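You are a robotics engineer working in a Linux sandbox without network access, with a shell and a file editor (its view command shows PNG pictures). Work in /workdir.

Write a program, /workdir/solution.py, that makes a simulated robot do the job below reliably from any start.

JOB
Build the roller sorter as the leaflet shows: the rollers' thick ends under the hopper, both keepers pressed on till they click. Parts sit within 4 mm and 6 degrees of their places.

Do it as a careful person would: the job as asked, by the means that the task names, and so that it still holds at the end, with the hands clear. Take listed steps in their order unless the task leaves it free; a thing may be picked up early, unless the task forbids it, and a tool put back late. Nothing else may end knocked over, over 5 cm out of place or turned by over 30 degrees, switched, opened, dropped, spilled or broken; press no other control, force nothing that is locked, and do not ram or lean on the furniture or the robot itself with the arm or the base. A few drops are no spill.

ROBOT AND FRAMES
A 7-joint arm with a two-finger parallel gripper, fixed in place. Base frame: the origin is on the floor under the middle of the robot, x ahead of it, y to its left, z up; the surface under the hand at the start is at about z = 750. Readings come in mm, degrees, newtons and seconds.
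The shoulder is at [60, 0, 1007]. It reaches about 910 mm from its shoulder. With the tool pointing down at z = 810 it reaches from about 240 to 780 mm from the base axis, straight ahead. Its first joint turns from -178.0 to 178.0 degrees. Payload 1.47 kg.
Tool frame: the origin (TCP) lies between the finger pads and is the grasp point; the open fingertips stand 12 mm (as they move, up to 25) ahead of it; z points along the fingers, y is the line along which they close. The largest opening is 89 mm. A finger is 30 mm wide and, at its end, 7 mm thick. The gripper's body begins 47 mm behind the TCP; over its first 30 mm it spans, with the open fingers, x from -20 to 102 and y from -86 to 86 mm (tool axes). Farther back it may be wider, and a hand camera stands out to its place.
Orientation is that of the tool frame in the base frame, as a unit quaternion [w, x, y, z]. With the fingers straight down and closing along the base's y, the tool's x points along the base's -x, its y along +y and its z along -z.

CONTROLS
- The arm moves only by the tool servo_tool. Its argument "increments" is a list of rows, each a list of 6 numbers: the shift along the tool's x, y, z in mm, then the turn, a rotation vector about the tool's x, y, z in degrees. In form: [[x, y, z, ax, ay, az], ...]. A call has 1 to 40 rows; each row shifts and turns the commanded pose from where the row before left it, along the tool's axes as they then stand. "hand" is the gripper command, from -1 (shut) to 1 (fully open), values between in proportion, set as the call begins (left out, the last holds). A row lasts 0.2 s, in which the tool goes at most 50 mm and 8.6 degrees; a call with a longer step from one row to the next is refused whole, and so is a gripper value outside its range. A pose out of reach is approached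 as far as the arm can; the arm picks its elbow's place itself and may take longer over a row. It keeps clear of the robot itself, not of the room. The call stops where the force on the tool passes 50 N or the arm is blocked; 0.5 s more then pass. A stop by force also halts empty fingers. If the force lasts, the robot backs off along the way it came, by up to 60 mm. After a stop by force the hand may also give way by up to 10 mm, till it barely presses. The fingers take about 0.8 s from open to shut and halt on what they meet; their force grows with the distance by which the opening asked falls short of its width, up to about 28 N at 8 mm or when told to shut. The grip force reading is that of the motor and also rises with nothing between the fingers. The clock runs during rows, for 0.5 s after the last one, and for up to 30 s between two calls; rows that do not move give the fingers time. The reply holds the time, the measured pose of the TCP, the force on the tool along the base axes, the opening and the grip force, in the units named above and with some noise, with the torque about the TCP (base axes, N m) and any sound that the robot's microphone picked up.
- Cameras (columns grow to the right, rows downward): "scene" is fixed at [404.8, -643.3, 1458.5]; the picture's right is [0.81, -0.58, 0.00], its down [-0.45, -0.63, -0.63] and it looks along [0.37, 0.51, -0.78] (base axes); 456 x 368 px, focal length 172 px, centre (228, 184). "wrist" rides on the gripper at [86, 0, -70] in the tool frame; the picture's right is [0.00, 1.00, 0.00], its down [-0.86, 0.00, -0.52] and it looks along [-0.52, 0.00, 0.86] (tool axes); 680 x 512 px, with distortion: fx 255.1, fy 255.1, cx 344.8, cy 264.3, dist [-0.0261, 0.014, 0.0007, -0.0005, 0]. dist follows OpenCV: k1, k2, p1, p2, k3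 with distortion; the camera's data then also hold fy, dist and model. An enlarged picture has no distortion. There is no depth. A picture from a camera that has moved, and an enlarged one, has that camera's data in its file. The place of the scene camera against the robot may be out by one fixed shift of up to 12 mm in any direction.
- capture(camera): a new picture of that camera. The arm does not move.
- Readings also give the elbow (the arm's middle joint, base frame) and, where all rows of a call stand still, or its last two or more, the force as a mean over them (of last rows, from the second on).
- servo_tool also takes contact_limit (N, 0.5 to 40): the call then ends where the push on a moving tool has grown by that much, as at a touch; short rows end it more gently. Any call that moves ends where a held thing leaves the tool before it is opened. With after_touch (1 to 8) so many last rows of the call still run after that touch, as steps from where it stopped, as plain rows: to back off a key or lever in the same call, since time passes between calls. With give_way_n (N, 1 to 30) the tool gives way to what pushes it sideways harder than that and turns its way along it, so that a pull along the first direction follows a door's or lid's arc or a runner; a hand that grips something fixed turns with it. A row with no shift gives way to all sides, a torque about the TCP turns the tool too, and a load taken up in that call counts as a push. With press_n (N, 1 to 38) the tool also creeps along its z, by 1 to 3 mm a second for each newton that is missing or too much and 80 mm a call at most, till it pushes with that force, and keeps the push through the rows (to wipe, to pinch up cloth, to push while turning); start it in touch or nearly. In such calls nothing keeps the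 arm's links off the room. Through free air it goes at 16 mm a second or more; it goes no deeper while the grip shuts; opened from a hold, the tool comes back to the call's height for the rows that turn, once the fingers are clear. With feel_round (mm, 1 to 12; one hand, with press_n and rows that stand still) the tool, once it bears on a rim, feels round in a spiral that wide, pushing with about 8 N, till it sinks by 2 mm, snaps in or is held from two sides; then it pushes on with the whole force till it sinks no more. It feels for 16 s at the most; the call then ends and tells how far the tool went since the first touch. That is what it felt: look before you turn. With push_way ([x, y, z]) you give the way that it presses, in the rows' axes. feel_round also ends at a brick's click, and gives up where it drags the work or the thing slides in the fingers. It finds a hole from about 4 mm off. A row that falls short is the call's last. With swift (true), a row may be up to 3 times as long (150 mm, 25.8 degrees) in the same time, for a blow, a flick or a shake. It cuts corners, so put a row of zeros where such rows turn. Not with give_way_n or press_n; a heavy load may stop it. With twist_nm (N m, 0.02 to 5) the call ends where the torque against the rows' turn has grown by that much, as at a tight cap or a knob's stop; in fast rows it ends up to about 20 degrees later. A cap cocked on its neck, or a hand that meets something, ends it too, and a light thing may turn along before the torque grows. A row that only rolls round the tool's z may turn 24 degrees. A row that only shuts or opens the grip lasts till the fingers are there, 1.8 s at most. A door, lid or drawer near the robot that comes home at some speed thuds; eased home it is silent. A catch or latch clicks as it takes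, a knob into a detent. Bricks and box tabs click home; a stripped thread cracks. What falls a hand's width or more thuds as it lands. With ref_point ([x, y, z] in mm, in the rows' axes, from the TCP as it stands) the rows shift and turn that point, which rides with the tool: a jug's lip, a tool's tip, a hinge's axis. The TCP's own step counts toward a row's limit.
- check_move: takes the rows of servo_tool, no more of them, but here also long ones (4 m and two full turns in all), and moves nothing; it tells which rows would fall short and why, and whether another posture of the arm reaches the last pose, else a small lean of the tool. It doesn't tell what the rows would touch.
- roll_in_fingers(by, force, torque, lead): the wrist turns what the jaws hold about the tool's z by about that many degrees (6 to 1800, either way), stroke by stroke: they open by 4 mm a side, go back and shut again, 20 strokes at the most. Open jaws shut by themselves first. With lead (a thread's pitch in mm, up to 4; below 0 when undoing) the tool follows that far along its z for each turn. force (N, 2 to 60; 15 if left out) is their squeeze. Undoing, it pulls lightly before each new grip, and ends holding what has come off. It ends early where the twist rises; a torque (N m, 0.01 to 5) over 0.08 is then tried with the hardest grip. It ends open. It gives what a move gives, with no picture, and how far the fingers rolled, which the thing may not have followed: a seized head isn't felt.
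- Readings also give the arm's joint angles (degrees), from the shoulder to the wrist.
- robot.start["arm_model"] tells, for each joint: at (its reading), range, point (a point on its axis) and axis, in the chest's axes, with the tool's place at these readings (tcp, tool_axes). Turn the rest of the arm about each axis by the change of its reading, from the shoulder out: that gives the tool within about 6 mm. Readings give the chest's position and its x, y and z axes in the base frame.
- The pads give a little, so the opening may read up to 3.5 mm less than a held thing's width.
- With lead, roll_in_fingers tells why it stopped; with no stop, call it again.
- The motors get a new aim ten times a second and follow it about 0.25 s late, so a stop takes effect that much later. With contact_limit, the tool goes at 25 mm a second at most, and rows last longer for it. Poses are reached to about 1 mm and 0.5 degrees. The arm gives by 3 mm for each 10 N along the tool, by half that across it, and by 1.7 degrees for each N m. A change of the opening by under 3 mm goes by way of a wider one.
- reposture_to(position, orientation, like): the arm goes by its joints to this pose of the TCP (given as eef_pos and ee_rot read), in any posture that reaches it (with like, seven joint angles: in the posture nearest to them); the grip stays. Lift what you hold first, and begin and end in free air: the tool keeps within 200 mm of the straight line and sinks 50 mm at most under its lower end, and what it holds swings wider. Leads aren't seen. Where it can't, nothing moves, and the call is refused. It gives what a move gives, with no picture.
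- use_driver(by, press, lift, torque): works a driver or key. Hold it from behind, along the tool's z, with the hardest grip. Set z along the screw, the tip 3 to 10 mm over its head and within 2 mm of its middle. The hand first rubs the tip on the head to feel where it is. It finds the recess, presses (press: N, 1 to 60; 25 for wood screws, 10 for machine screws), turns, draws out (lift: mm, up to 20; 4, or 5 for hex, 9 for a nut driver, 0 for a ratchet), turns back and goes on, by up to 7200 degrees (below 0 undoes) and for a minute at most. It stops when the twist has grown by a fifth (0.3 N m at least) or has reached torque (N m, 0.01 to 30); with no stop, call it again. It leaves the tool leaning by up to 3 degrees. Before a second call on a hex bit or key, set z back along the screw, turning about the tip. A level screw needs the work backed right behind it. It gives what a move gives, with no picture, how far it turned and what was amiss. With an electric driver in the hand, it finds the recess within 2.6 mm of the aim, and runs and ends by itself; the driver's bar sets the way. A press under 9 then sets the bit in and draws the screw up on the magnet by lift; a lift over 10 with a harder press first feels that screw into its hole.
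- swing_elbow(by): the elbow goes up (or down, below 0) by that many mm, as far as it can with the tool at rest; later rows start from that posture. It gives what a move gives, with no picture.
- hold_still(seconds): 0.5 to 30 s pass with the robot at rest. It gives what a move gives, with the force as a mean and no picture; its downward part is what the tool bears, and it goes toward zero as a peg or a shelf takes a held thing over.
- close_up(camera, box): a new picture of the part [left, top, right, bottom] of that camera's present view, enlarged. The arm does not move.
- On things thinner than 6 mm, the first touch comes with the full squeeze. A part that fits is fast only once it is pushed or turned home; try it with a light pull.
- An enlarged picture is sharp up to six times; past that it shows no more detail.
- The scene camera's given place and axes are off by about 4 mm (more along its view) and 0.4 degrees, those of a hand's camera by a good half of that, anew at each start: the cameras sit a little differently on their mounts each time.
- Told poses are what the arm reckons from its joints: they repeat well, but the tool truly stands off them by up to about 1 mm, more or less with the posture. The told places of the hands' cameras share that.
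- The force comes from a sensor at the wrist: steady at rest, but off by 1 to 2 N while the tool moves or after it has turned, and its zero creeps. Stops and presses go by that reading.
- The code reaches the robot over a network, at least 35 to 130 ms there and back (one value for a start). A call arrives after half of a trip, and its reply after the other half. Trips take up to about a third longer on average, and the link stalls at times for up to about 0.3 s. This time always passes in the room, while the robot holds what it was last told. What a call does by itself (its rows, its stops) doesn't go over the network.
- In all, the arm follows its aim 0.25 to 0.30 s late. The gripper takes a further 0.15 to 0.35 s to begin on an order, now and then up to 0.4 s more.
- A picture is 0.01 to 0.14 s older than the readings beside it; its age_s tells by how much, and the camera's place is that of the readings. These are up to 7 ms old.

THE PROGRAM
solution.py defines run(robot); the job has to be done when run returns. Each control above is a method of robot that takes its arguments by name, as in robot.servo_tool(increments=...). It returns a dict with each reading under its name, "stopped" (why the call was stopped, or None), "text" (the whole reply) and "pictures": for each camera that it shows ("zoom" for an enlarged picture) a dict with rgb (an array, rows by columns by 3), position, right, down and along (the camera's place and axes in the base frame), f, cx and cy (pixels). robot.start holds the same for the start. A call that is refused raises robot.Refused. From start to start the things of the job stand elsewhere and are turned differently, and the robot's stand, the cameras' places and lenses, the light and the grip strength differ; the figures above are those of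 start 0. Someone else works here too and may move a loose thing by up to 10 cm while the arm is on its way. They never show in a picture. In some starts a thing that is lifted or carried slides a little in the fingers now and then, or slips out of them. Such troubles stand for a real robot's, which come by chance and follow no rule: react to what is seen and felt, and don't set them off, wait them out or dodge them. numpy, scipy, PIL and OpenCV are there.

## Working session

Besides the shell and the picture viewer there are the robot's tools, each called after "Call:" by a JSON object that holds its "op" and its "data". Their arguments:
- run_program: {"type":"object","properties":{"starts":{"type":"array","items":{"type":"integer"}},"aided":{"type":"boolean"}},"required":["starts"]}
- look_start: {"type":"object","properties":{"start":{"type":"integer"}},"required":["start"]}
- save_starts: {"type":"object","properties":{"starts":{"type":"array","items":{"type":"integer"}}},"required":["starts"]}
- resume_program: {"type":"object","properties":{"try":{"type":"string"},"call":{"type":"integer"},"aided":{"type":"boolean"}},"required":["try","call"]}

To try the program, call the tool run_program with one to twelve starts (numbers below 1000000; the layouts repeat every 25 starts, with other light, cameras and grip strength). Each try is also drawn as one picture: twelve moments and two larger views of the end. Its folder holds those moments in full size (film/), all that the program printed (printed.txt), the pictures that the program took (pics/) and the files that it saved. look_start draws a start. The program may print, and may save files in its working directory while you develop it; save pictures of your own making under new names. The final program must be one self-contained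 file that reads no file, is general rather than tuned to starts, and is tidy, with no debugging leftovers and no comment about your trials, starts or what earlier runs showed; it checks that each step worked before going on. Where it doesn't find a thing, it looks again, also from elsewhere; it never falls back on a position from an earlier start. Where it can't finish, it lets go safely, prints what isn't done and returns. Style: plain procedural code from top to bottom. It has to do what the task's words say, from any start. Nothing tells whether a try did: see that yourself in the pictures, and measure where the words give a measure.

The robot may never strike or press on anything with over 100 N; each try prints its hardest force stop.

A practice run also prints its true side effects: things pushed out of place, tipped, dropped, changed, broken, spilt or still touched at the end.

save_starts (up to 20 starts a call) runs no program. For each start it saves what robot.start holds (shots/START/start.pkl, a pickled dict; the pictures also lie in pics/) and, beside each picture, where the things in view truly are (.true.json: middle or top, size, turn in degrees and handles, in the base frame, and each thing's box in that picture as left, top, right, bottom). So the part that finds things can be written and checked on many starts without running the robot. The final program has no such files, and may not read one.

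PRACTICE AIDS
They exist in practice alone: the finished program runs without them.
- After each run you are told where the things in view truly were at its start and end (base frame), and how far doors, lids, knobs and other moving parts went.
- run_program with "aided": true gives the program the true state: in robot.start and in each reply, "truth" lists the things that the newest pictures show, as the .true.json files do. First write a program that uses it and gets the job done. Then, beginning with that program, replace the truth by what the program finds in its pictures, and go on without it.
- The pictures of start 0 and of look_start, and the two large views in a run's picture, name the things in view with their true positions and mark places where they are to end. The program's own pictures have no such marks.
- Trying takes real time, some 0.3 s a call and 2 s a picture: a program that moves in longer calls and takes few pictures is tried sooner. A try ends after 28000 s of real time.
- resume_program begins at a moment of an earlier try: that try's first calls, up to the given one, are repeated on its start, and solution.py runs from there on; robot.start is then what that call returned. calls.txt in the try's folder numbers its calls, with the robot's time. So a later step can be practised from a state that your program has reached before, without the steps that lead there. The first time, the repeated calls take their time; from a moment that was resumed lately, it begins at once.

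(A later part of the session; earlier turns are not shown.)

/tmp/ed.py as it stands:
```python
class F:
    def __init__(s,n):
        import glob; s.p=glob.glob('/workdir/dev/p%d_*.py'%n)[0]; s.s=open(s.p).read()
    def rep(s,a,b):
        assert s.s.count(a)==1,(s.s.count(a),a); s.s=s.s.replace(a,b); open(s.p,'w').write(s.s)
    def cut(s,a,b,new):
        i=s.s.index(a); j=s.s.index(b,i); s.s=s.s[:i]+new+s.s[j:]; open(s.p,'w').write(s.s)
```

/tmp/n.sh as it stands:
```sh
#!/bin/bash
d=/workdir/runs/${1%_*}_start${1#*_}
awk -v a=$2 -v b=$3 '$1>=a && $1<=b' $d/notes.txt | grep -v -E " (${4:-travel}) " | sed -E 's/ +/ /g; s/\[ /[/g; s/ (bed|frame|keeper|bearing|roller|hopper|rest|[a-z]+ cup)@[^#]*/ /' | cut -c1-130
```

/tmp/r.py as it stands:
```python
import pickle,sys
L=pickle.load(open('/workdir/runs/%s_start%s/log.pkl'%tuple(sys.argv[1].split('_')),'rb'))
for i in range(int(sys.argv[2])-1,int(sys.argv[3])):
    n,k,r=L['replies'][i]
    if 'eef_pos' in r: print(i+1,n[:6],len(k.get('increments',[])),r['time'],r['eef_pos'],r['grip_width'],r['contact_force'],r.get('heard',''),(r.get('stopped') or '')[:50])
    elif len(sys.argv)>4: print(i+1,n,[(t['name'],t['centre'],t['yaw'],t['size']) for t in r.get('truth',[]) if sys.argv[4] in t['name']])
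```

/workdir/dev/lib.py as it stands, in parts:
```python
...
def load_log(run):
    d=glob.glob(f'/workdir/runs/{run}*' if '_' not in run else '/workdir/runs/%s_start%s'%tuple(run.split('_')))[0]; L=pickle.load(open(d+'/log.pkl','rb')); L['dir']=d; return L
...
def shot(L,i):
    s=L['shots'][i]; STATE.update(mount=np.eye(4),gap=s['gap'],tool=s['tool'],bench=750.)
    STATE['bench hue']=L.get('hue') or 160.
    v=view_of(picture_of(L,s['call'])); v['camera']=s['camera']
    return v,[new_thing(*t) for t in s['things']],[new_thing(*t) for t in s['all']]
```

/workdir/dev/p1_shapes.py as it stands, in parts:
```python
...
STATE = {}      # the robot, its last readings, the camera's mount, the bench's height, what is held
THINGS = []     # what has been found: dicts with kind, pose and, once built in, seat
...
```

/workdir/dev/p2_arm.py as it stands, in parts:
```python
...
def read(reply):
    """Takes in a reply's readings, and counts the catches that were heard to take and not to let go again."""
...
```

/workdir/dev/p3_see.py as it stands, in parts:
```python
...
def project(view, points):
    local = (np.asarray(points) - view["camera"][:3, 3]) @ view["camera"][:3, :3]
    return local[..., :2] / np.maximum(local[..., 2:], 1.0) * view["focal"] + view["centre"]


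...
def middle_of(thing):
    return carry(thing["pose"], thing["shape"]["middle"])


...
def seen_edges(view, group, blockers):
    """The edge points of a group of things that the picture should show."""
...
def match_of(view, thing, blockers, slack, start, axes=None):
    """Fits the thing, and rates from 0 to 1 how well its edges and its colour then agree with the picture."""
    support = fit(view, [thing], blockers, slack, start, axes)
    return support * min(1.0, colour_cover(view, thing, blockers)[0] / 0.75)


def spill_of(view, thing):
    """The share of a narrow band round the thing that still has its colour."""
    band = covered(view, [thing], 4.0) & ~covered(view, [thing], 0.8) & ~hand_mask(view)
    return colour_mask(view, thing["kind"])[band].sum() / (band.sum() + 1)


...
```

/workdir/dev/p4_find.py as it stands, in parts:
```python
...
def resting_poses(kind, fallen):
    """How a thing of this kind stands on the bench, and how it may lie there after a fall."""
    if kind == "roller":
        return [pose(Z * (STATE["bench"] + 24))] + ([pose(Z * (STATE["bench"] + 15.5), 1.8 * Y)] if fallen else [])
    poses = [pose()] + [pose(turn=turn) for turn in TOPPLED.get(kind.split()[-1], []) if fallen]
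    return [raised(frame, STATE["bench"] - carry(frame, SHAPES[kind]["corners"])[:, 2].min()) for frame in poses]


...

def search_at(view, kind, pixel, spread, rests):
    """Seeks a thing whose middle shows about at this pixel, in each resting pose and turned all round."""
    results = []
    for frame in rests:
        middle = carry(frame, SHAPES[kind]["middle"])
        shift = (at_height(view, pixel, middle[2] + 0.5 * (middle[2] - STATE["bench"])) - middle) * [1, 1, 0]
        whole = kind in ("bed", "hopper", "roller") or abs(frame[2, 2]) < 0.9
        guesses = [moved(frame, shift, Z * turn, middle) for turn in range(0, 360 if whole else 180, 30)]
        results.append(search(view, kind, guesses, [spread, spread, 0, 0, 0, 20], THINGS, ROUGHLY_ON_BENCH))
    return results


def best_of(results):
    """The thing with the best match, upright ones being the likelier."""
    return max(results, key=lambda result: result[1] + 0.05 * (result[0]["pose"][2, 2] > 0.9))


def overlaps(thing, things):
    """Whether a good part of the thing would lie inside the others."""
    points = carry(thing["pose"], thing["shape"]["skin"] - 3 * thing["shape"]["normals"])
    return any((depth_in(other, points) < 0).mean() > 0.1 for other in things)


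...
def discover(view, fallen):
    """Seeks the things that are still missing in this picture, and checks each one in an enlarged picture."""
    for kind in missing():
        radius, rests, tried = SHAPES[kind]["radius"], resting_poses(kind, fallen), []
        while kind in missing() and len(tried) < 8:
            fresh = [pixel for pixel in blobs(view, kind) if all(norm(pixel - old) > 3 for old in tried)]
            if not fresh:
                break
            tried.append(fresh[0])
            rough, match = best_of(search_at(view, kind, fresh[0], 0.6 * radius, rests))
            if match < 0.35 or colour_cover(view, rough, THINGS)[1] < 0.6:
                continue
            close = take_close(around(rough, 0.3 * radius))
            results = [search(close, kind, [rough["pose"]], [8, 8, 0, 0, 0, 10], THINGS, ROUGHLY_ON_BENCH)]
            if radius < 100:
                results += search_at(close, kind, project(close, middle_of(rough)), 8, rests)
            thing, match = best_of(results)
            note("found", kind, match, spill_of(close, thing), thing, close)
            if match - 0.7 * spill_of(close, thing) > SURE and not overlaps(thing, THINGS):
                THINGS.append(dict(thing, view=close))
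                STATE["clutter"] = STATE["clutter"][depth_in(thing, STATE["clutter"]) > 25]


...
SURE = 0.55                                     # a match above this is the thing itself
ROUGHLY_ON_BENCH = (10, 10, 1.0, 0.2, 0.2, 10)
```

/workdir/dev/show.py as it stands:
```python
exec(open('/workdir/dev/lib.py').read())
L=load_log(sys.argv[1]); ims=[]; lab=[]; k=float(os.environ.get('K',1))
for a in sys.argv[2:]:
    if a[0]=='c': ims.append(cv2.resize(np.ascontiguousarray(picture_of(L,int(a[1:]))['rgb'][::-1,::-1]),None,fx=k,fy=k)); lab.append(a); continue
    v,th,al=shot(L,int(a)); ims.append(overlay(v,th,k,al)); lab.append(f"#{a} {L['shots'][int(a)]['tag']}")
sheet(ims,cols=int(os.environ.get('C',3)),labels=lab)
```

Call:
{"op": "run_program", "data": {"starts": [156,157,158,159], "aided": true}}

```text
start 156: the program ran to its end; ended at 592 s after 369 calls; force stops 0; side effects: none; picture: runs/014_start156/film.png
truly, at the start (base frame, mm): sorter bed middle [611.0, 29.0, 817.0], turned 83.0 degrees; red catch cup middle [585.0, -436.0, 771.0], turned 160.0 degrees; green catch cup middle [386.0, -402.0, 771.0], turned 156.0 degrees; yellow catch cup middle [456.0, -145.0, 771.0], turned -161.0 degrees; end frame middle [499.0, 237.0, 796.0], turned -84.0 degrees; bronze bearing middle [667.0, 457.0, 760.0], turned -180.0 degrees; bronze bearing middle [352.0, 240.0, 760.0], turned -5.0 degrees; end frame middle [511.0, 318.0, 796.0], turned -100.0 degrees; bronze bearing middle [459.0, 424.0, 760.0], turned -32.0 degrees; bronze bearing middle [787.0, 142.0, 760.0], turned -174.0 degrees; stepped roller middle [657.0, -248.0, 773.0], turned 120.0 degrees; stepped roller middle [688.0, -301.0, 773.0], turned 120.0 degrees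; blue hopper middle [681.0, 302.0, 772.0], turned -42.0 degrees; orange keeper middle [786.0, 434.0, 756.0], turned -176.0 degrees; orange keeper middle [400.0, 223.0, 756.0], turned 1.0 degrees; roller rest middle [678.0, -271.0, 763.0], turned 30.0 degrees
truly, at the end (base frame, mm): sorter bed middle [611.0, 29.0, 817.0], turned 83.0 degrees; red catch cup middle [603.0, -33.0, 779.0], turned -97.0 degrees; green catch cup middle [610.0, 29.0, 779.0], turned -97.0 degrees; yellow catch cup middle [619.0, 91.0, 779.0], turned -97.0 degrees; end frame middle [597.0, -82.0, 804.0], turned -97.0 degrees; bronze bearing middle [645.0, 138.0, 830.0], turned 83.0 degrees; bronze bearing middle [617.0, -85.0, 830.0], turned -97.0 degrees; end frame middle [625.0, 141.0, 805.0], turned -97.0 degrees; bronze bearing middle [605.0, 144.0, 830.0], turned -97.0 degrees; stepped roller middle [589.0, 26.0, 833.0], turned 173.0 degrees; stepped roller middle [631.0, 20.0, 833.0], turned 173.0 degrees; blue hopper middle [582.0, -35.0, 875.0], turned 83.0 degrees; orange keeper middle [625.0, 141.0, 846.0], turned 82.0 degrees; orange keeper middle [597.0, -82.0, 846.0], turned -97.0 degrees; leaflet middle [934.0, 20.0, 883.0], turned -90.0 degrees; roller rest middle [677.0, -270.0, 763.0], turned 30.0 degrees
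truly, parts that move: second cardboard box left flap turns from -90 (shut) to 60 (open) degrees: 7 at the start, 7 to 7 on the way, 7 at the end
The sorter is built.
calls 369 cpu 93 160 SLID 0.96 [0.09|198 SLID 1.00 [0.07|280 SLID 0.94 [|297 STOPPED servo_tool stopped|298 SLIPPED 0.00 [399.6|300 LOST keeper|320 STOPPED servo_tool stopped|320 HEARD snap|338 SLID 0.80 [0.21|343 STOPPED servo_tool stopped|343 HEARD snap

start 157: the program ran to its end; ended at 578 s after 368 calls; force stops 0; side effects: none; picture: runs/014_start157/film.png
truly, at the start (base frame, mm): sorter bed middle [489.0, 88.0, 817.0], turned -153.0 degrees; red catch cup middle [768.0, -383.0, 771.0], turned -3.0 degrees; green catch cup middle [433.0, -330.0, 771.0], turned 90.0 degrees; yellow catch cup middle [579.0, -386.0, 771.0], turned -159.0 degrees; end frame middle [688.0, 303.0, 796.0], turned -100.0 degrees; bronze bearing middle [664.0, 487.0, 760.0], turned 126.0 degrees; bronze bearing middle [453.0, 257.0, 760.0], turned 179.0 degrees; end frame middle [566.0, 287.0, 796.0], turned -56.0 degrees; bronze bearing middle [567.0, 411.0, 760.0], turned 73.0 degrees; bronze bearing middle [690.0, 175.0, 760.0], turned 170.0 degrees; stepped roller middle [660.0, -133.0, 773.0], turned 110.0 degrees; stepped roller middle [681.0, -191.0, 773.0], turned 110.0 degrees; blue hopper middle [379.0, 369.0, 772.0], turned 118.0 degrees; orange keeper middle [820.0, 160.0, 756.0], turned -146.0 degrees; orange keeper middle [842.0, 329.0, 756.0], turned -30.0 degrees; roller rest middle [676.0, -159.0, 763.0], turned 20.0 degrees
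truly, at the end (base frame, mm): sorter bed middle [489.0, 88.0, 817.0], turned -153.0 degrees; red catch cup middle [546.0, 117.0, 779.0], turned 27.0 degrees; green catch cup middle [489.0, 88.0, 779.0], turned -153.0 degrees; yellow catch cup middle [432.0, 59.0, 779.0], turned -153.0 degrees; end frame middle [390.0, 37.0, 805.0], turned -153.0 degrees; bronze bearing middle [381.0, 55.0, 830.0], turned 27.0 degrees; bronze bearing middle [580.0, 157.0, 830.0], turned 27.0 degrees; end frame middle [589.0, 139.0, 804.0], turned -153.0 degrees; bronze bearing middle [399.0, 19.0, 830.0], turned 27.0 degrees; bronze bearing middle [599.0, 121.0, 830.0], turned 27.0 degrees; stepped roller middle [505.0, 73.0, 833.0], turned -63.0 degrees; stepped roller middle [486.0, 109.0, 833.0], turned -63.0 degrees; blue hopper middle [559.0, 101.0, 875.0], turned -153.0 degrees; orange keeper middle [589.0, 139.0, 846.0], turned 27.0 degrees; orange keeper middle [390.0, 37.0, 846.0], turned 26.0 degrees; roller rest middle [676.0, -160.0, 763.0], turned 20.0 degrees
truly, parts that move: second cardboard box left flap turns from -90 (shut) to 60 (open) degrees: 7 at the start, 7 to 7 on the way, 7 at the end
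The sorter is built.
calls 368 cpu 92 55 SLID 0.93 [-0.91|302 HEARD snap|317 ASIDE keeper|342 HEARD snap

start 158: the program ran to its end; ended at 884 s after 499 calls; force stops 0; side effects: none; picture: runs/014_start158/film.png
truly, at the start (base frame, mm): sorter bed middle [525.0, -90.0, 817.0], turned -14.0 degrees; red catch cup middle [742.0, -430.0, 771.0], turned 85.0 degrees; green catch cup middle [399.0, -298.0, 771.0], turned 58.0 degrees; yellow catch cup middle [509.0, -472.0, 771.0], turned 2.0 degrees; end frame middle [619.0, 152.0, 796.0], turned -104.0 degrees; bronze bearing middle [584.0, 90.0, 760.0], turned -167.0 degrees; bronze bearing middle [491.0, 218.0, 760.0], turned 147.0 degrees; end frame middle [612.0, 218.0, 796.0], turned -80.0 degrees; bronze bearing middle [714.0, 284.0, 760.0], turned 47.0 degrees; bronze bearing middle [483.0, 347.0, 760.0], turned -162.0 degrees; stepped roller middle [672.0, -244.0, 773.0], turned 96.0 degrees; stepped roller middle [679.0, -306.0, 773.0], turned 96.0 degrees; blue hopper middle [720.0, 417.0, 772.0], turned 109.0 degrees; orange keeper middle [742.0, 96.0, 756.0], turned 5.0 degrees; orange keeper middle [817.0, 280.0, 756.0], turned -74.0 degrees
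truly, at the end (base frame, mm): sorter bed middle [525.0, -90.0, 817.0], turned -14.0 degrees; red catch cup middle [464.0, -75.0, 779.0], turned 166.0 degrees; green catch cup middle [524.0, -90.0, 779.0], turned 166.0 degrees; yellow catch cup middle [586.0, -105.0, 779.0], turned -14.0 degrees; end frame middle [417.0, -62.0, 804.0], turned -14.0 degrees; bronze bearing middle [412.0, -82.0, 830.0], turned 166.0 degrees; end frame middle [634.0, -116.0, 805.0], turned -14.0 degrees; bronze bearing middle [639.0, -97.0, 830.0], turned 166.0 degrees; bronze bearing middle [630.0, -136.0, 830.0], turned -14.0 degrees; stepped roller middle [525.0, -68.0, 833.0], turned 76.0 degrees; stepped roller middle [514.0, -108.0, 833.0], turned 76.0 degrees; blue hopper middle [465.0, -53.0, 875.0], turned -14.0 degrees; orange keeper middle [417.0, -62.0, 846.0], turned 166.0 degrees; orange keeper middle [634.0, -116.0, 846.0], turned 166.0 degrees; roller rest middle [682.0, -274.0, 763.0], turned 6.0 degrees; leaflet middle [921.0, 22.0, 883.0], turned -90.0 degrees
truly, parts that move: second cardboard box left flap turns from -90 (shut) to 60 (open) degrees: 7 at the start, 7 to 7 on the way, 7 at the end
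The sorter is built.
calls 499 cpu 141 69 MISSED green cup|72 LOST green cup|107 SLID 0.88 [-6.7|129 SLID 0.67 [-6.96|129 STUCK green cup|137 SLID 0.66 [-2.14|137 STUCK green cup|141 ASIDE green cup|145 SLID 0.63 [9.47|173 LOST yellow cup|327 STOPPED reposture_to the|327 HEARD thud|328 SLIPPED 0.00 [|330 LOST bearing|409 HEARD snap|427 SLID 0.91 [|427 ASIDE keeper|449 SLID 0.91 [-1.04|449 ASIDE keeper|474 HEARD snap

start 159: the program ran to its end; ended at 520 s after 332 calls; force stops 0; side effects: none; picture: runs/014_start159/film.png
truly, at the start (base frame, mm): sorter bed middle [598.0, -77.0, 817.0], turned -1.0 degrees; red catch cup middle [715.0, -502.0, 771.0], turned 38.0 degrees; green catch cup middle [601.0, -534.0, 771.0], turned 93.0 degrees; yellow catch cup middle [429.0, -550.0, 771.0], turned -79.0 degrees; end frame middle [504.0, 32.0, 796.0], turned -97.0 degrees; bronze bearing middle [509.0, 213.0, 760.0], turned 31.0 degrees; bronze bearing middle [469.0, 270.0, 760.0], turned -161.0 degrees; end frame middle [580.0, 120.0, 796.0], turned -94.0 degrees; bronze bearing middle [643.0, 339.0, 760.0], turned 25.0 degrees; bronze bearing middle [703.0, 186.0, 760.0], turned 136.0 degrees; stepped roller middle [558.0, -335.0, 773.0], turned 100.0 degrees; stepped roller middle [569.0, -396.0, 773.0], turned 100.0 degrees; blue hopper middle [737.0, 320.0, 772.0], turned -49.0 degrees; orange keeper middle [663.0, 62.0, 756.0], turned -106.0 degrees; orange keeper middle [549.0, 323.0, 756.0], turned 5.0 degrees; roller rest middle [570.0, -363.0, 763.0], turned 10.0 degrees
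truly, at the end (base frame, mm): sorter bed middle [598.0, -77.0, 817.0], turned -1.0 degrees; red catch cup middle [535.0, -77.0, 779.0], turned 179.0 degrees; green catch cup middle [598.0, -77.0, 779.0], turned -1.0 degrees; yellow catch cup middle [660.0, -78.0, 779.0], turned -1.0 degrees; end frame middle [486.0, -76.0, 804.0], turned -1.0 degrees; bronze bearing middle [710.0, -99.0, 830.0], turned -1.0 degrees; end frame middle [710.0, -79.0, 805.0], turned 179.0 degrees; bronze bearing middle [711.0, -59.0, 830.0], turned 179.0 degrees; bronze bearing middle [486.0, -96.0, 830.0], turned -1.0 degrees; stepped roller middle [593.0, -56.0, 833.0], turned 89.0 degrees; stepped roller middle [591.0, -98.0, 833.0], turned 89.0 degrees; blue hopper middle [530.0, -55.0, 875.0], turned -1.0 degrees; orange keeper middle [486.0, -76.0, 846.0], turned 179.0 degrees; orange keeper middle [710.0, -79.0, 846.0], turned -1.0 degrees; leaflet middle [900.0, -60.0, 883.0], turned -91.0 degrees; roller rest middle [570.0, -364.0, 763.0], turned 10.0 degrees
truly, parts that move: second cardboard box left flap turns from -90 (shut) to 60 (open) degrees: 7 at the start, 7 to 7 on the way, 7 at the end
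The sorter is built.
calls 332 cpu 87 73 SLID 0.97 [-0.31|288 HEARD snap|307 HEARD snap|326 SLID 0.91 [-1.11
```

```bash
cd /workdir; /tmp/n.sh 014_158 64 150 "travel|seek|down|lifted" | cut -c1-100; echo; /tmp/n.sh 014_158 416 452 "travel|seek|down|lifted"; echo;  /tmp/n.sh 014_157 306 322 "travel|seek|down|lifted"
```

```text
64 locate 0.96 #34
68 shut 38.10 52 [0.2 -0.2 0.2]
69 MISSED 
70 plan green cup 52 0.01 0.22 True [399.16 -298. 795.92]
72 locate 0.00 #35
72 LOST 
75 found green cup 1.00 0.00 #36
75 plan green cup 54 29.97 60.00 False [345.34 -244.68 779.01]
78 locate 0.99 #37
78 plan green cup 54 30.00 60.00 False [345.37 -244.57 779.39]
80 locate 0.99 #38
84 shut 54.30 54 [-0.4 0.2 0.9]
89 held 1.00 [0.93 0.04 0.58] [-0.05 0.22 0.07] #39
91 lowered 0.61 [0.2 0.4 0.7] 0
93 plan green cup 54 60.00 30.00 False [397.74 -267.17 783.67]
98 locate 0.88 #40
102 shut 54.00 54 [0. 0.1 0.3]
107 SLID 0.88 [-6.7 0.38 7.73] [-0.01 11.91 0.02] #41
109 lowered -0.39 [0. -0.3 0.8] 0
111 plan green cup 52 0.00 0.22 True [410. -250. 795.14]
114 locate 0.57 #42
118 shut 52.10 52 [0.2 -0.3 0.1]
123 sorter 0.95 #43
124 held 0.58 [-0.04 -0.42 0.21] [0.01 -0.01 -0.01] #44
124 seat 0.94 #45
124 off [0.51 -0.23 34.32] [-0.27 -0.29 -0.07]
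126 held 0.62 [0.03 -0.29 0.05] [0.01 -0.05 -0. ] #46
126 seat 0.99 #47
126 off [0.18 0.08 12.79] [-0.28 -0.02 -0.06]
128 lowered -0.20 [-0.1 0.1 0.5] 0
129 SLID 0.67 [-6.96 0.12 -3.48] [-0.04 15.24 0.01] #48
129 seat 0.89 #49
129 off [-0.14 -0.29 4.14] [-3.74 -15. -0.1 ]
129 STUCK 
132 held 0.62 [-0.15 -0.05 -0.07] [-0.01 -0.03 0.01] #50
132 seat 0.99 #51
132 off [0.22 0.32 12.78] [0.28 0.49 -0.19]
134 lowered 10.13 [-0.1 0.1 1. ] 0
136 felt 10.17 [-0.6 0.5 0.5]
137 SLID 0.66 [-2.14 0.32 1.82] [0.02 0.08 -0.04] #52
137 seat 0.99 #53
137 off [-0.17 0.72 9.05] [0.07 -0.71 -0.15]
137 STUCK 
140 held 0.55 [-0.07 0.18 -0.13] [-0.02 -0.09 0.01] #54
140 seat 0.97 #55
140 off [-0.12 -0.42 12.65] [-0.35 0.04 0.08]
141 ASIDE 
145 SLID 0.63 [9.47 0.25 4.9 ] [0.03 -18.54 -0.02] #56
147 lowered 1.74 [-0.1 0.1 0.5] 0
149 plan green cup 52 0.00 0.20 True [410. -250. 795.14]

416 locate 0.73 #158
420 shut 19.90 20 [-0.1 0. 0.4]
426 sorter 0.67 #159
427 SLID 0.91 [1.53 -0.42 -1.15] [-0.09 -0.71 0.05] #160
427 seat 0.00 #161
427 off [-0.52 0.27 36.63] [1.05 -0.16 -0.34]
427 ASIDE 
432 held 0.90 [-0.39 0.17 0.09] [-0.04 -0.3 0.02] #162
434 lowered 2.04 [-0.4 0.6 0.7] 1
436 plan keeper 20 60.00 59.88 True [802.02 275.83 778.7 ]
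438 locate 0.67 #163
442 shut 19.90 20 [0.4 0.2 0.6]
448 sorter 0.69 #164
449 SLID 0.91 [-1.04 -0.09 0.95] [-0.07 -1.9 0.03] #165
449 seat 0.00 #166
449 off [0.62 0.06 35.02] [1.84 -0.57 -0.29]
449 ASIDE 
452 held 0.84 [0.47 -0.17 0.29] [-0.03 0.32 0.02] #167

307 locate 0.87 #131
311 shut 19.90 20 [-0.1 -0.1 0.5]
316 sorter 0.73 #132
317 held 0.92 [-1.55 -0.14 0.1 ] [0.1 0.03 -0.06] #133
317 seat 0.00 #134
317 off [-1.64 0.1 33.59] [0.18 -0.16 0.05]
317 ASIDE 
320 held 0.83 [0.16 0.05 0.19] [0.02 0.08 -0.02] #135
322 lowered -0.75 [-0.2 -0.1 0.8] 1
```

```bash
cd /workdir; export OMP_NUM_THREADS=1; K=0.6 C=3 python3 dev/show.py 014_158 41 42 44 48 161 166; python3 /tmp/r.py 014_158 97 125 "green" | grep -v servo | cut -c1-120 | grep -v repost
```

```text
98 close_up [('green catch cup', [409.0, -250.0, 776.0], -36.0, [54.0, 52.0, 42.0])]
107 close_up [('green catch cup', [410.0, -249.0, 823.0], -170.0, [54.0, 52.0, 42.0])]
114 close_up [('green catch cup', [413.0, -259.0, 771.0], -171.0, [54.0, 52.0, 42.0])]
123 capture [('green catch cup', [524.0, -89.0, 813.0], 166.0, [54.0, 52.0, 42.0])]
124 close_up [('green catch cup', [524.0, -89.0, 813.0], 166.0, [54.0, 52.0, 42.0])]
```

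View /tmp/m.png

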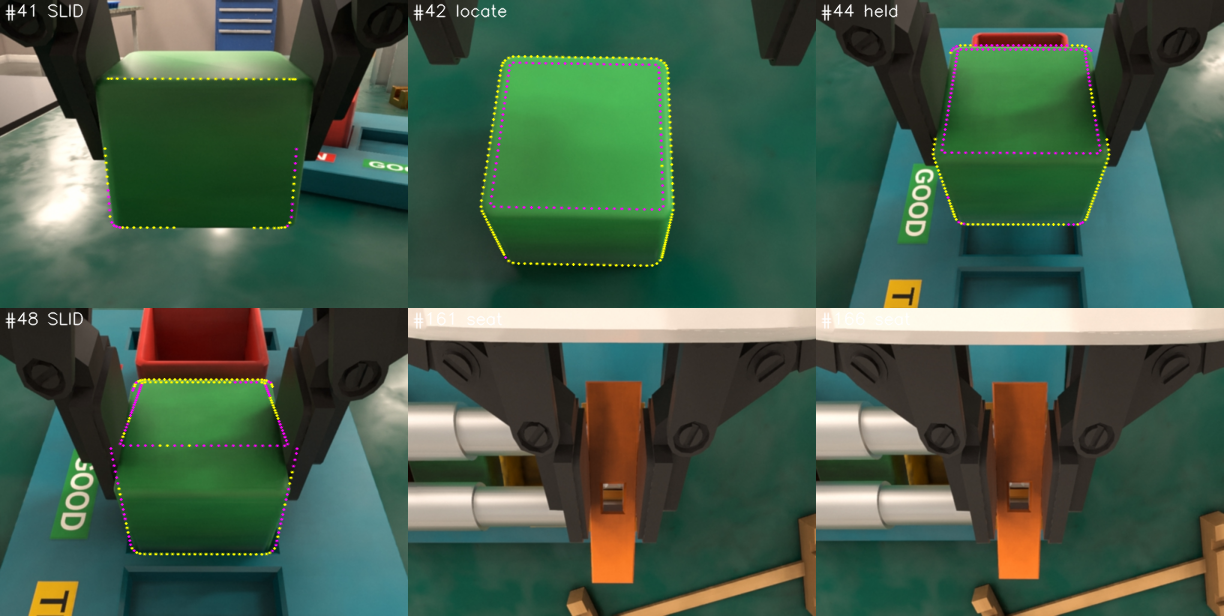

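```bash
cd /workdir; export OMP_NUM_THREADS=1; /tmp/n.sh 014_158 149 185 "travel|seek|down|lifted|shut" | cut -c1-100;  python3 /tmp/r.py 014_158 63 81 "green" | grep -v "servo\|repost" | cut -c1-120; K=0.6 C=3 python3 dev/show.py 014_158 34 36 37 40 c172 c499
```

```text
149 plan green cup 52 0.00 0.20 True [410. -250. 795.14]
151 locate 0.63 #57
160 sorter 0.94 #58
161 held 0.55 [-0.07 -0.04 -0.13] [0. -0.09 -0. ] #59
161 seat 0.95 #60
161 off [0.03 0.14 34.38] [-0.26 -0.16 -0.08]
163 held 0.62 [0.91 -0.45 0.76] [0.04 -0.41 -0.03] #61
163 seat 0.98 #62
163 off [-0.87 0.23 12.74] [-0.2 0.14 -0.1 ]
165 lowered -0.47 [-0.6 0. 1.1] 0
166 held 0.57 [-0.07 0.06 -0.11] [0. -0.03 -0. ] #63
166 seat 0.88 #64
166 off [-0.69 0.35 -0.41] [0.03 0.24 0.05]
169 after 0.57 [-0.44 0.58 0.07] [0.01 0.11 -0.06] #65
169 STEP yellow cup (63, 0, 8)
169 plan yellow cup 52 14.99 14.73 True [584.91 493.12 805.52]
173 locate 0.00 #66
173 LOST 
64 close_up [('green catch cup', [399.0, -298.0, 771.0], 58.0, [54.0, 52.0, 42.0])]
72 close_up [('green catch cup', [337.0, -240.0, 771.0], 57.0, [54.0, 52.0, 42.0])]
74 capture [('green catch cup', [337.0, -240.0, 771.0], 57.0, [54.0, 52.0, 42.0])]
75 close_up [('green catch cup', [337.0, -240.0, 771.0], 57.0, [54.0, 52.0, 42.0])]
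78 close_up [('green catch cup', [337.0, -240.0, 771.0], 57.0, [54.0, 52.0, 42.0])]
80 close_up [('green catch cup', [337.0, -240.0, 771.0], 57.0, [54.0, 52.0, 42.0])]Traceback (most recent call last):
  File "/workdir/dev/show.py", line 4, in <module>
    if a[0]=='c': ims.append(cv2.resize(np.ascontiguousarray(picture_of(L,int(a[1:]))['rgb'][::-1,::-1]),None,fx=k,fy=k)); lab.append(a); continue
                                                             ~~~~~~~~~~^^^^^^^^^^^^^^
  File "<string>", line 32, in picture_of
IndexError: list index out of range
```

View /tmp/m.png

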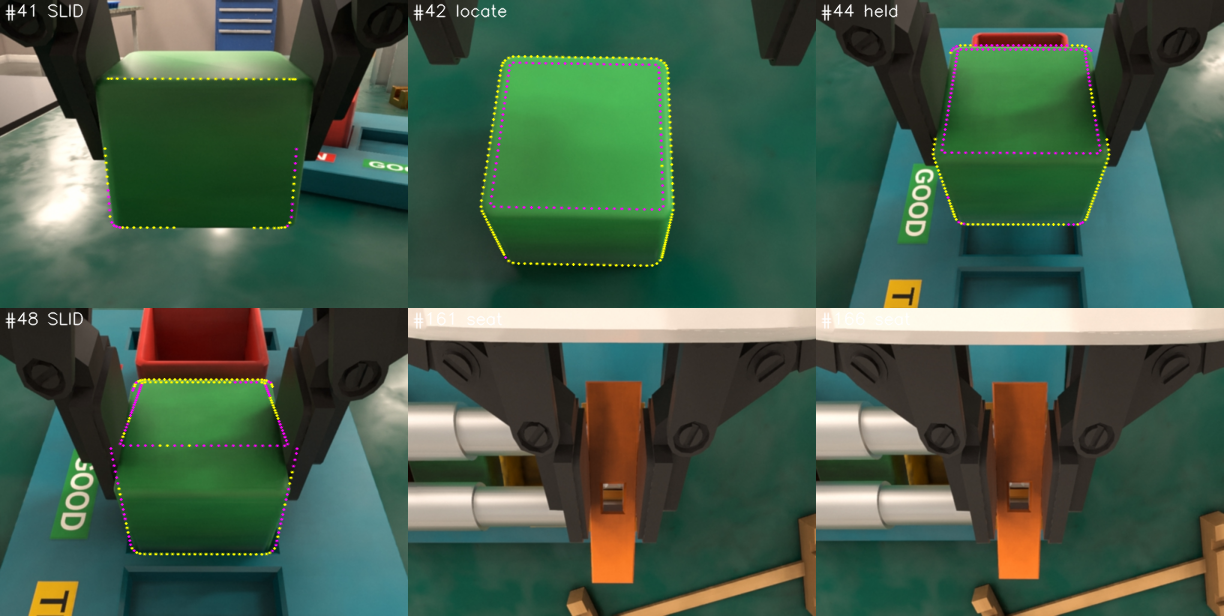

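```bash
cd /workdir; export OMP_NUM_THREADS=1; K=0.55 C=3 python3 dev/show.py 014_158 34 36 37 65 66 c499;  /tmp/n.sh 014_158 1 48 "travel|sighting" | grep -i "found" | cut -c1-60 | tr '\n' ';'; grep "found yellow" runs/014_start158/notes.txt
```

```text
3 found bed 0.82 0.06 #0;4 found roller 0.94 0.00 #1;5 found roller 0.88 0.00 #2;6 found green cup 0.99 0.00 #3;7 found yellow cup 0.30 0.04 #4;8 found yellow cup 0.29 0.04 #5;9 found keeper 0.31 0.07 #6;10 found frame 0.95 0.03 #7;11 found frame 0.97 0.00 #8;12 found bearing 0.97 0.00 #9;13 found bearing 0.97 0.00 #10;14 found bearing 0.99 0.00 #11;15 found bearing 0.37 0.18 #12;16 found bearing 0.28 0.02 #13;19 found yellow cup 0.75 0.18 #14;20 found keeper 0.90 0.00 #15;23 found hopper 0.95 0.00 #16;24 found keeper 0.77 0.00 #17;25 found bearing 1.00 0.00 #18;28 found red cup 0.95 0.00 #19;32 found rest 0.82 0.01 #20;7 found yellow cup 0.30 0.04 yellow cup@[ 587.  -276.1  767.9]y95.7 #4
8 found yellow cup 0.29 0.04 yellow cup@[ 587.1 -276.1  767.8]y95.6 #5
19 found yellow cup 0.75 0.18 yellow cup@[584.4 494.3 770.4]y-180.0 #14
192 found yellow cup 0.96 0.00 yellow cup@[ 509.2 -472.2  774.1]y1.5 #67
```

View /tmp/m.png

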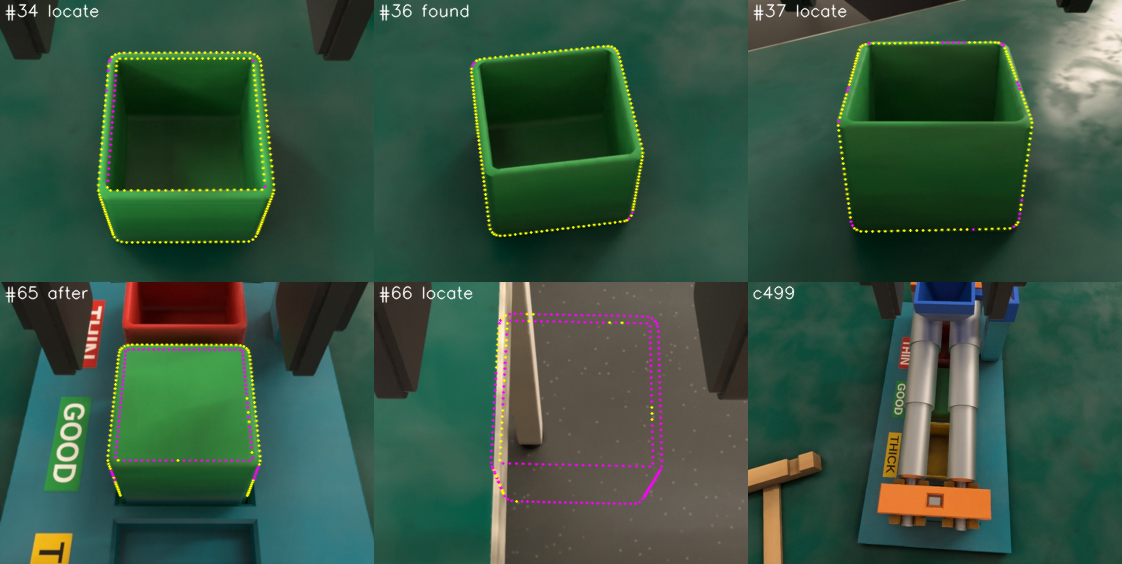

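```bash
cd /workdir; export OMP_NUM_THREADS=1; python3 - <<'E'
exec(open('/tmp/ed.py').read())
f=F(4)
f.rep('def search_at(view, kind, pixel, spread, rests):','def search_at(view, kind, pixel, spread, rests, blockers):')
f.rep('[spread, spread, 0, 0, 0, 20], THINGS, ROUGHLY_ON_BENCH))','[spread, spread, 0, 0, 0, 20], blockers, ROUGHLY_ON_BENCH))')
f.cut('def best_of(results):','def overlaps','''def best_of(view, results, blockers):
    """The likeliest of these things: a match counts for more the more edges it rests on, and if it is upright."""
    def evidence(result):
        thing, match = result
        shown = seen_edges(view, [thing], blockers)[2].sum()
        return (match - spill_of(view, thing) - 0.45 + 0.05 * (thing["pose"][2, 2] > 0.9)) * shown

    return max([result for result in results if result[1] > SURE] or results, key=evidence)


''')
f.rep('''            rough, match = best_of(search_at(view, kind, fresh[0], 0.6 * radius, rests))''',
'''            rough, match = max(search_at(view, kind, fresh[0], 0.6 * radius, rests, THINGS), key=lambda found: found[1])''')
f.rep('''middle_of(rough)), 8, rests)
            thing, match = best_of(results)''','''middle_of(rough)), 8, rests, THINGS)
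            thing, match = best_of(close, results, THINGS)''')
E
cat > /tmp/t11.py <<'E'
exec(open('/workdir/dev/lib.py').read())
for run in sys.argv[1:]:
    L=load_log(run); out=[]
    for i,s in enumerate(L['shots']):
        if s['tag'] in('found','locate') and s['things'][0][0] not in('bed','rest','roller'):
            v,th,al=shot(L,i); t=th[0]; k=t['kind']
            STATE['bench']=next((b['pose'][2,3] for b in al if b['kind']=='bed'),750.) if s['tag']=='locate' else 750.
            m0=match_of(v,t,al,ROUGHLY_ON_BENCH,1.0)
            if m0<0.5: continue
            R=search_at(v,k,project(v,middle_of(t)),8,resting_poses(k,True),al)
            R0=R+[(t,m0)] if t['pose'][2,2]>0.9 else R
            b,m=best_of(v,R0,al)
            ev=lambda r:(r[1]-spill_of(v,r[0])-0.45+0.05*(r[0]['pose'][2,2]>0.9))*seen_edges(v,[r[0]],al)[2].sum()
            up=max(ev(r) for r in R0 if r[0]['pose'][2,2]>0.9); dn=max(ev(r) for r in R0 if r[0]['pose'][2,2]<0.9)
            if b['pose'][2,2]<0.9 or t['pose'][2,2]<0.9 or dn>0.8*up: print(run,i,s['tag'],k,'was',round(t['pose'][2,2],1),round(m0,2),'now',round(b['pose'][2,2],1),round(m,2),'ev',round(up),round(dn),flush=True)
            out.append(dn/max(up,1))
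    print(run,len(out),'median ratio',np.median(out).round(2))
E
(python3 /tmp/t11.py 014_158 014_156 013_152 > /tmp/a.txt &  python3 /tmp/t11.py 013_154 013_155 014_157 > /tmp/b.txt; wait); cat /tmp/a.txt /tmp/b.txt
```

```text
014_158 14 found yellow cup was 1.0 0.72 now 1.0 0.72 ev 16 16
014_158 36 found green cup was -1.0 0.99 now 1.0 0.94 ev 126 76
014_158 37 locate green cup was -1.0 0.99 now 1.0 0.95 ev 120 73
014_158 38 locate green cup was -1.0 0.99 now 1.0 0.92 ev 113 71
014_158 40 locate green cup was 0.0 0.86 now -0.0 1.0 ev -6 49
014_158 42 locate green cup was 1.0 0.57 now -1.0 1.0 ev 35 65
014_158 57 locate green cup was 1.0 0.61 now -1.0 1.0 ev 44 65
014_158 35 median ratio 0.45
014_156 27 median ratio 0.41
013_152 40 median ratio 0.26
013_154 63 found frame was 0.0 0.97 now 0.0 0.97 ev -192 174
013_154 64 locate frame was 0.0 0.98 now 0.0 0.98 ev -138 147
013_154 66 locate frame was 0.0 0.99 now 0.0 0.99 ev -168 128
013_154 34 median ratio 0.41
013_155 56 found frame was -0.0 0.54 now -0.0 0.52 ev -213 -147
013_155 32 median ratio 0.41
014_157 26 median ratio 0.41
```

```bash
cd /workdir; export OMP_NUM_THREADS=1; K=0.5 C=3 python3 dev/show.py 014_158 14 c19 c17; cp /tmp/m.png /tmp/m1.png; K=0.5 C=3 python3 dev/show.py 013_155 56 57 c130;  python3 -c "
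import cv2,numpy as np
cv2.imwrite('/tmp/m.png',np.vstack([cv2.imread('/tmp/m1.png'),cv2.imread('/tmp/m.png')]))"; /tmp/n.sh 013_155 126 137; /tmp/n.sh 014_158 322 345 "travel|down|lifted|shut"; python3 /tmp/r.py 014_158 324 328
```

```text
126 SLIPPED 0.00 [657.7 269.3 900.6]
128 LOST 
129 seek frame [657.2 269.5 750.25]
131 found frame 0.55 0.50 #56
132 found frame 0.98 0.00 #57
132 plan frame 20 0.03 0.14 True [648.37 260.71 826.57]
134 locate 1.00 #58
137 down [0.12 -0.31 -0.05] [0.1 0.2 -0.3]
327 STOPPED reposture_to the held thing left the tool; the commanded pose is now the measured one [-0.6, 0.1, 0.3]
327 HEARD thud
328 SLIPPED 0.00 [628.7 -136.6 900.7]
330 LOST 
331 seek bearing [507.53 266.53 750.83]
333 found bearing 1.00 0.00 #123
333 plan bearing 32 15.18 14.70 True [589.5 213.77 783.35]
335 locate 0.99 #124
344 sorter 0.80 #125
345 held 1.00 [-0.38 -0.17 -0.24] [-0.03 0.05 0.03] #126
345 seat 0.97 #127
345 off [0.7 0.02 44.66] [-0.11 0.07 -0.09]
324 servo_ 2 575.1 [483.8, 346.5, 779.1] 31.9 [0.4, 0.5, 0.4]  
325 servo_ 4 576.7 [483.2, 346.7, 808.3] 31.9 [-0.4, 0.3, -0.6]  
326 servo_ 4 578.4 [483.4, 346.8, 901.5] 31.9 [-0.5, 0.3, -0.4]  
327 repost 0 580.6 [628.6, -136.8, 900.7] 0.0 [-0.6, 0.1, 0.3] thud the held thing left the tool; the commanded pose i
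328 servo_ 2 581.7 [628.7, -136.6, 900.7] 0.0 [-0.5, 0.2, 0.3]  Traceback (most recent call last):
  File "/workdir/dev/show.py", line 4, in <module>
    if a[0]=='c': ims.append(cv2.resize(np.ascontiguousarray(picture_of(L,int(a[1:]))['rgb'][::-1,::-1]),None,fx=k,fy=k)); lab.append(a); continue
                                                             ~~~~~~~~~~^^^^^^^^^^^^^^
  File "<string>", line 32, in picture_of
IndexError: list index out of range
Traceback (most recent call last):
  File "<string>", line 3, in <module>
    cv2.imwrite('/tmp/m.png',np.vstack([cv2.imread('/tmp/m1.png'),cv2.imread('/tmp/m.png')]))
                             ~~~~~~~~~^^^^^^^^^^^^^^^^^^^^^^^^^^^^^^^^^^^^^^^^^^^^^^^^^^^^^^
ValueError: all the input array dimensions except for the concatenation axis must match exactly, but along dimension 1, the array at index 0 has size 1122 and the array at index 1 has size 1020
```

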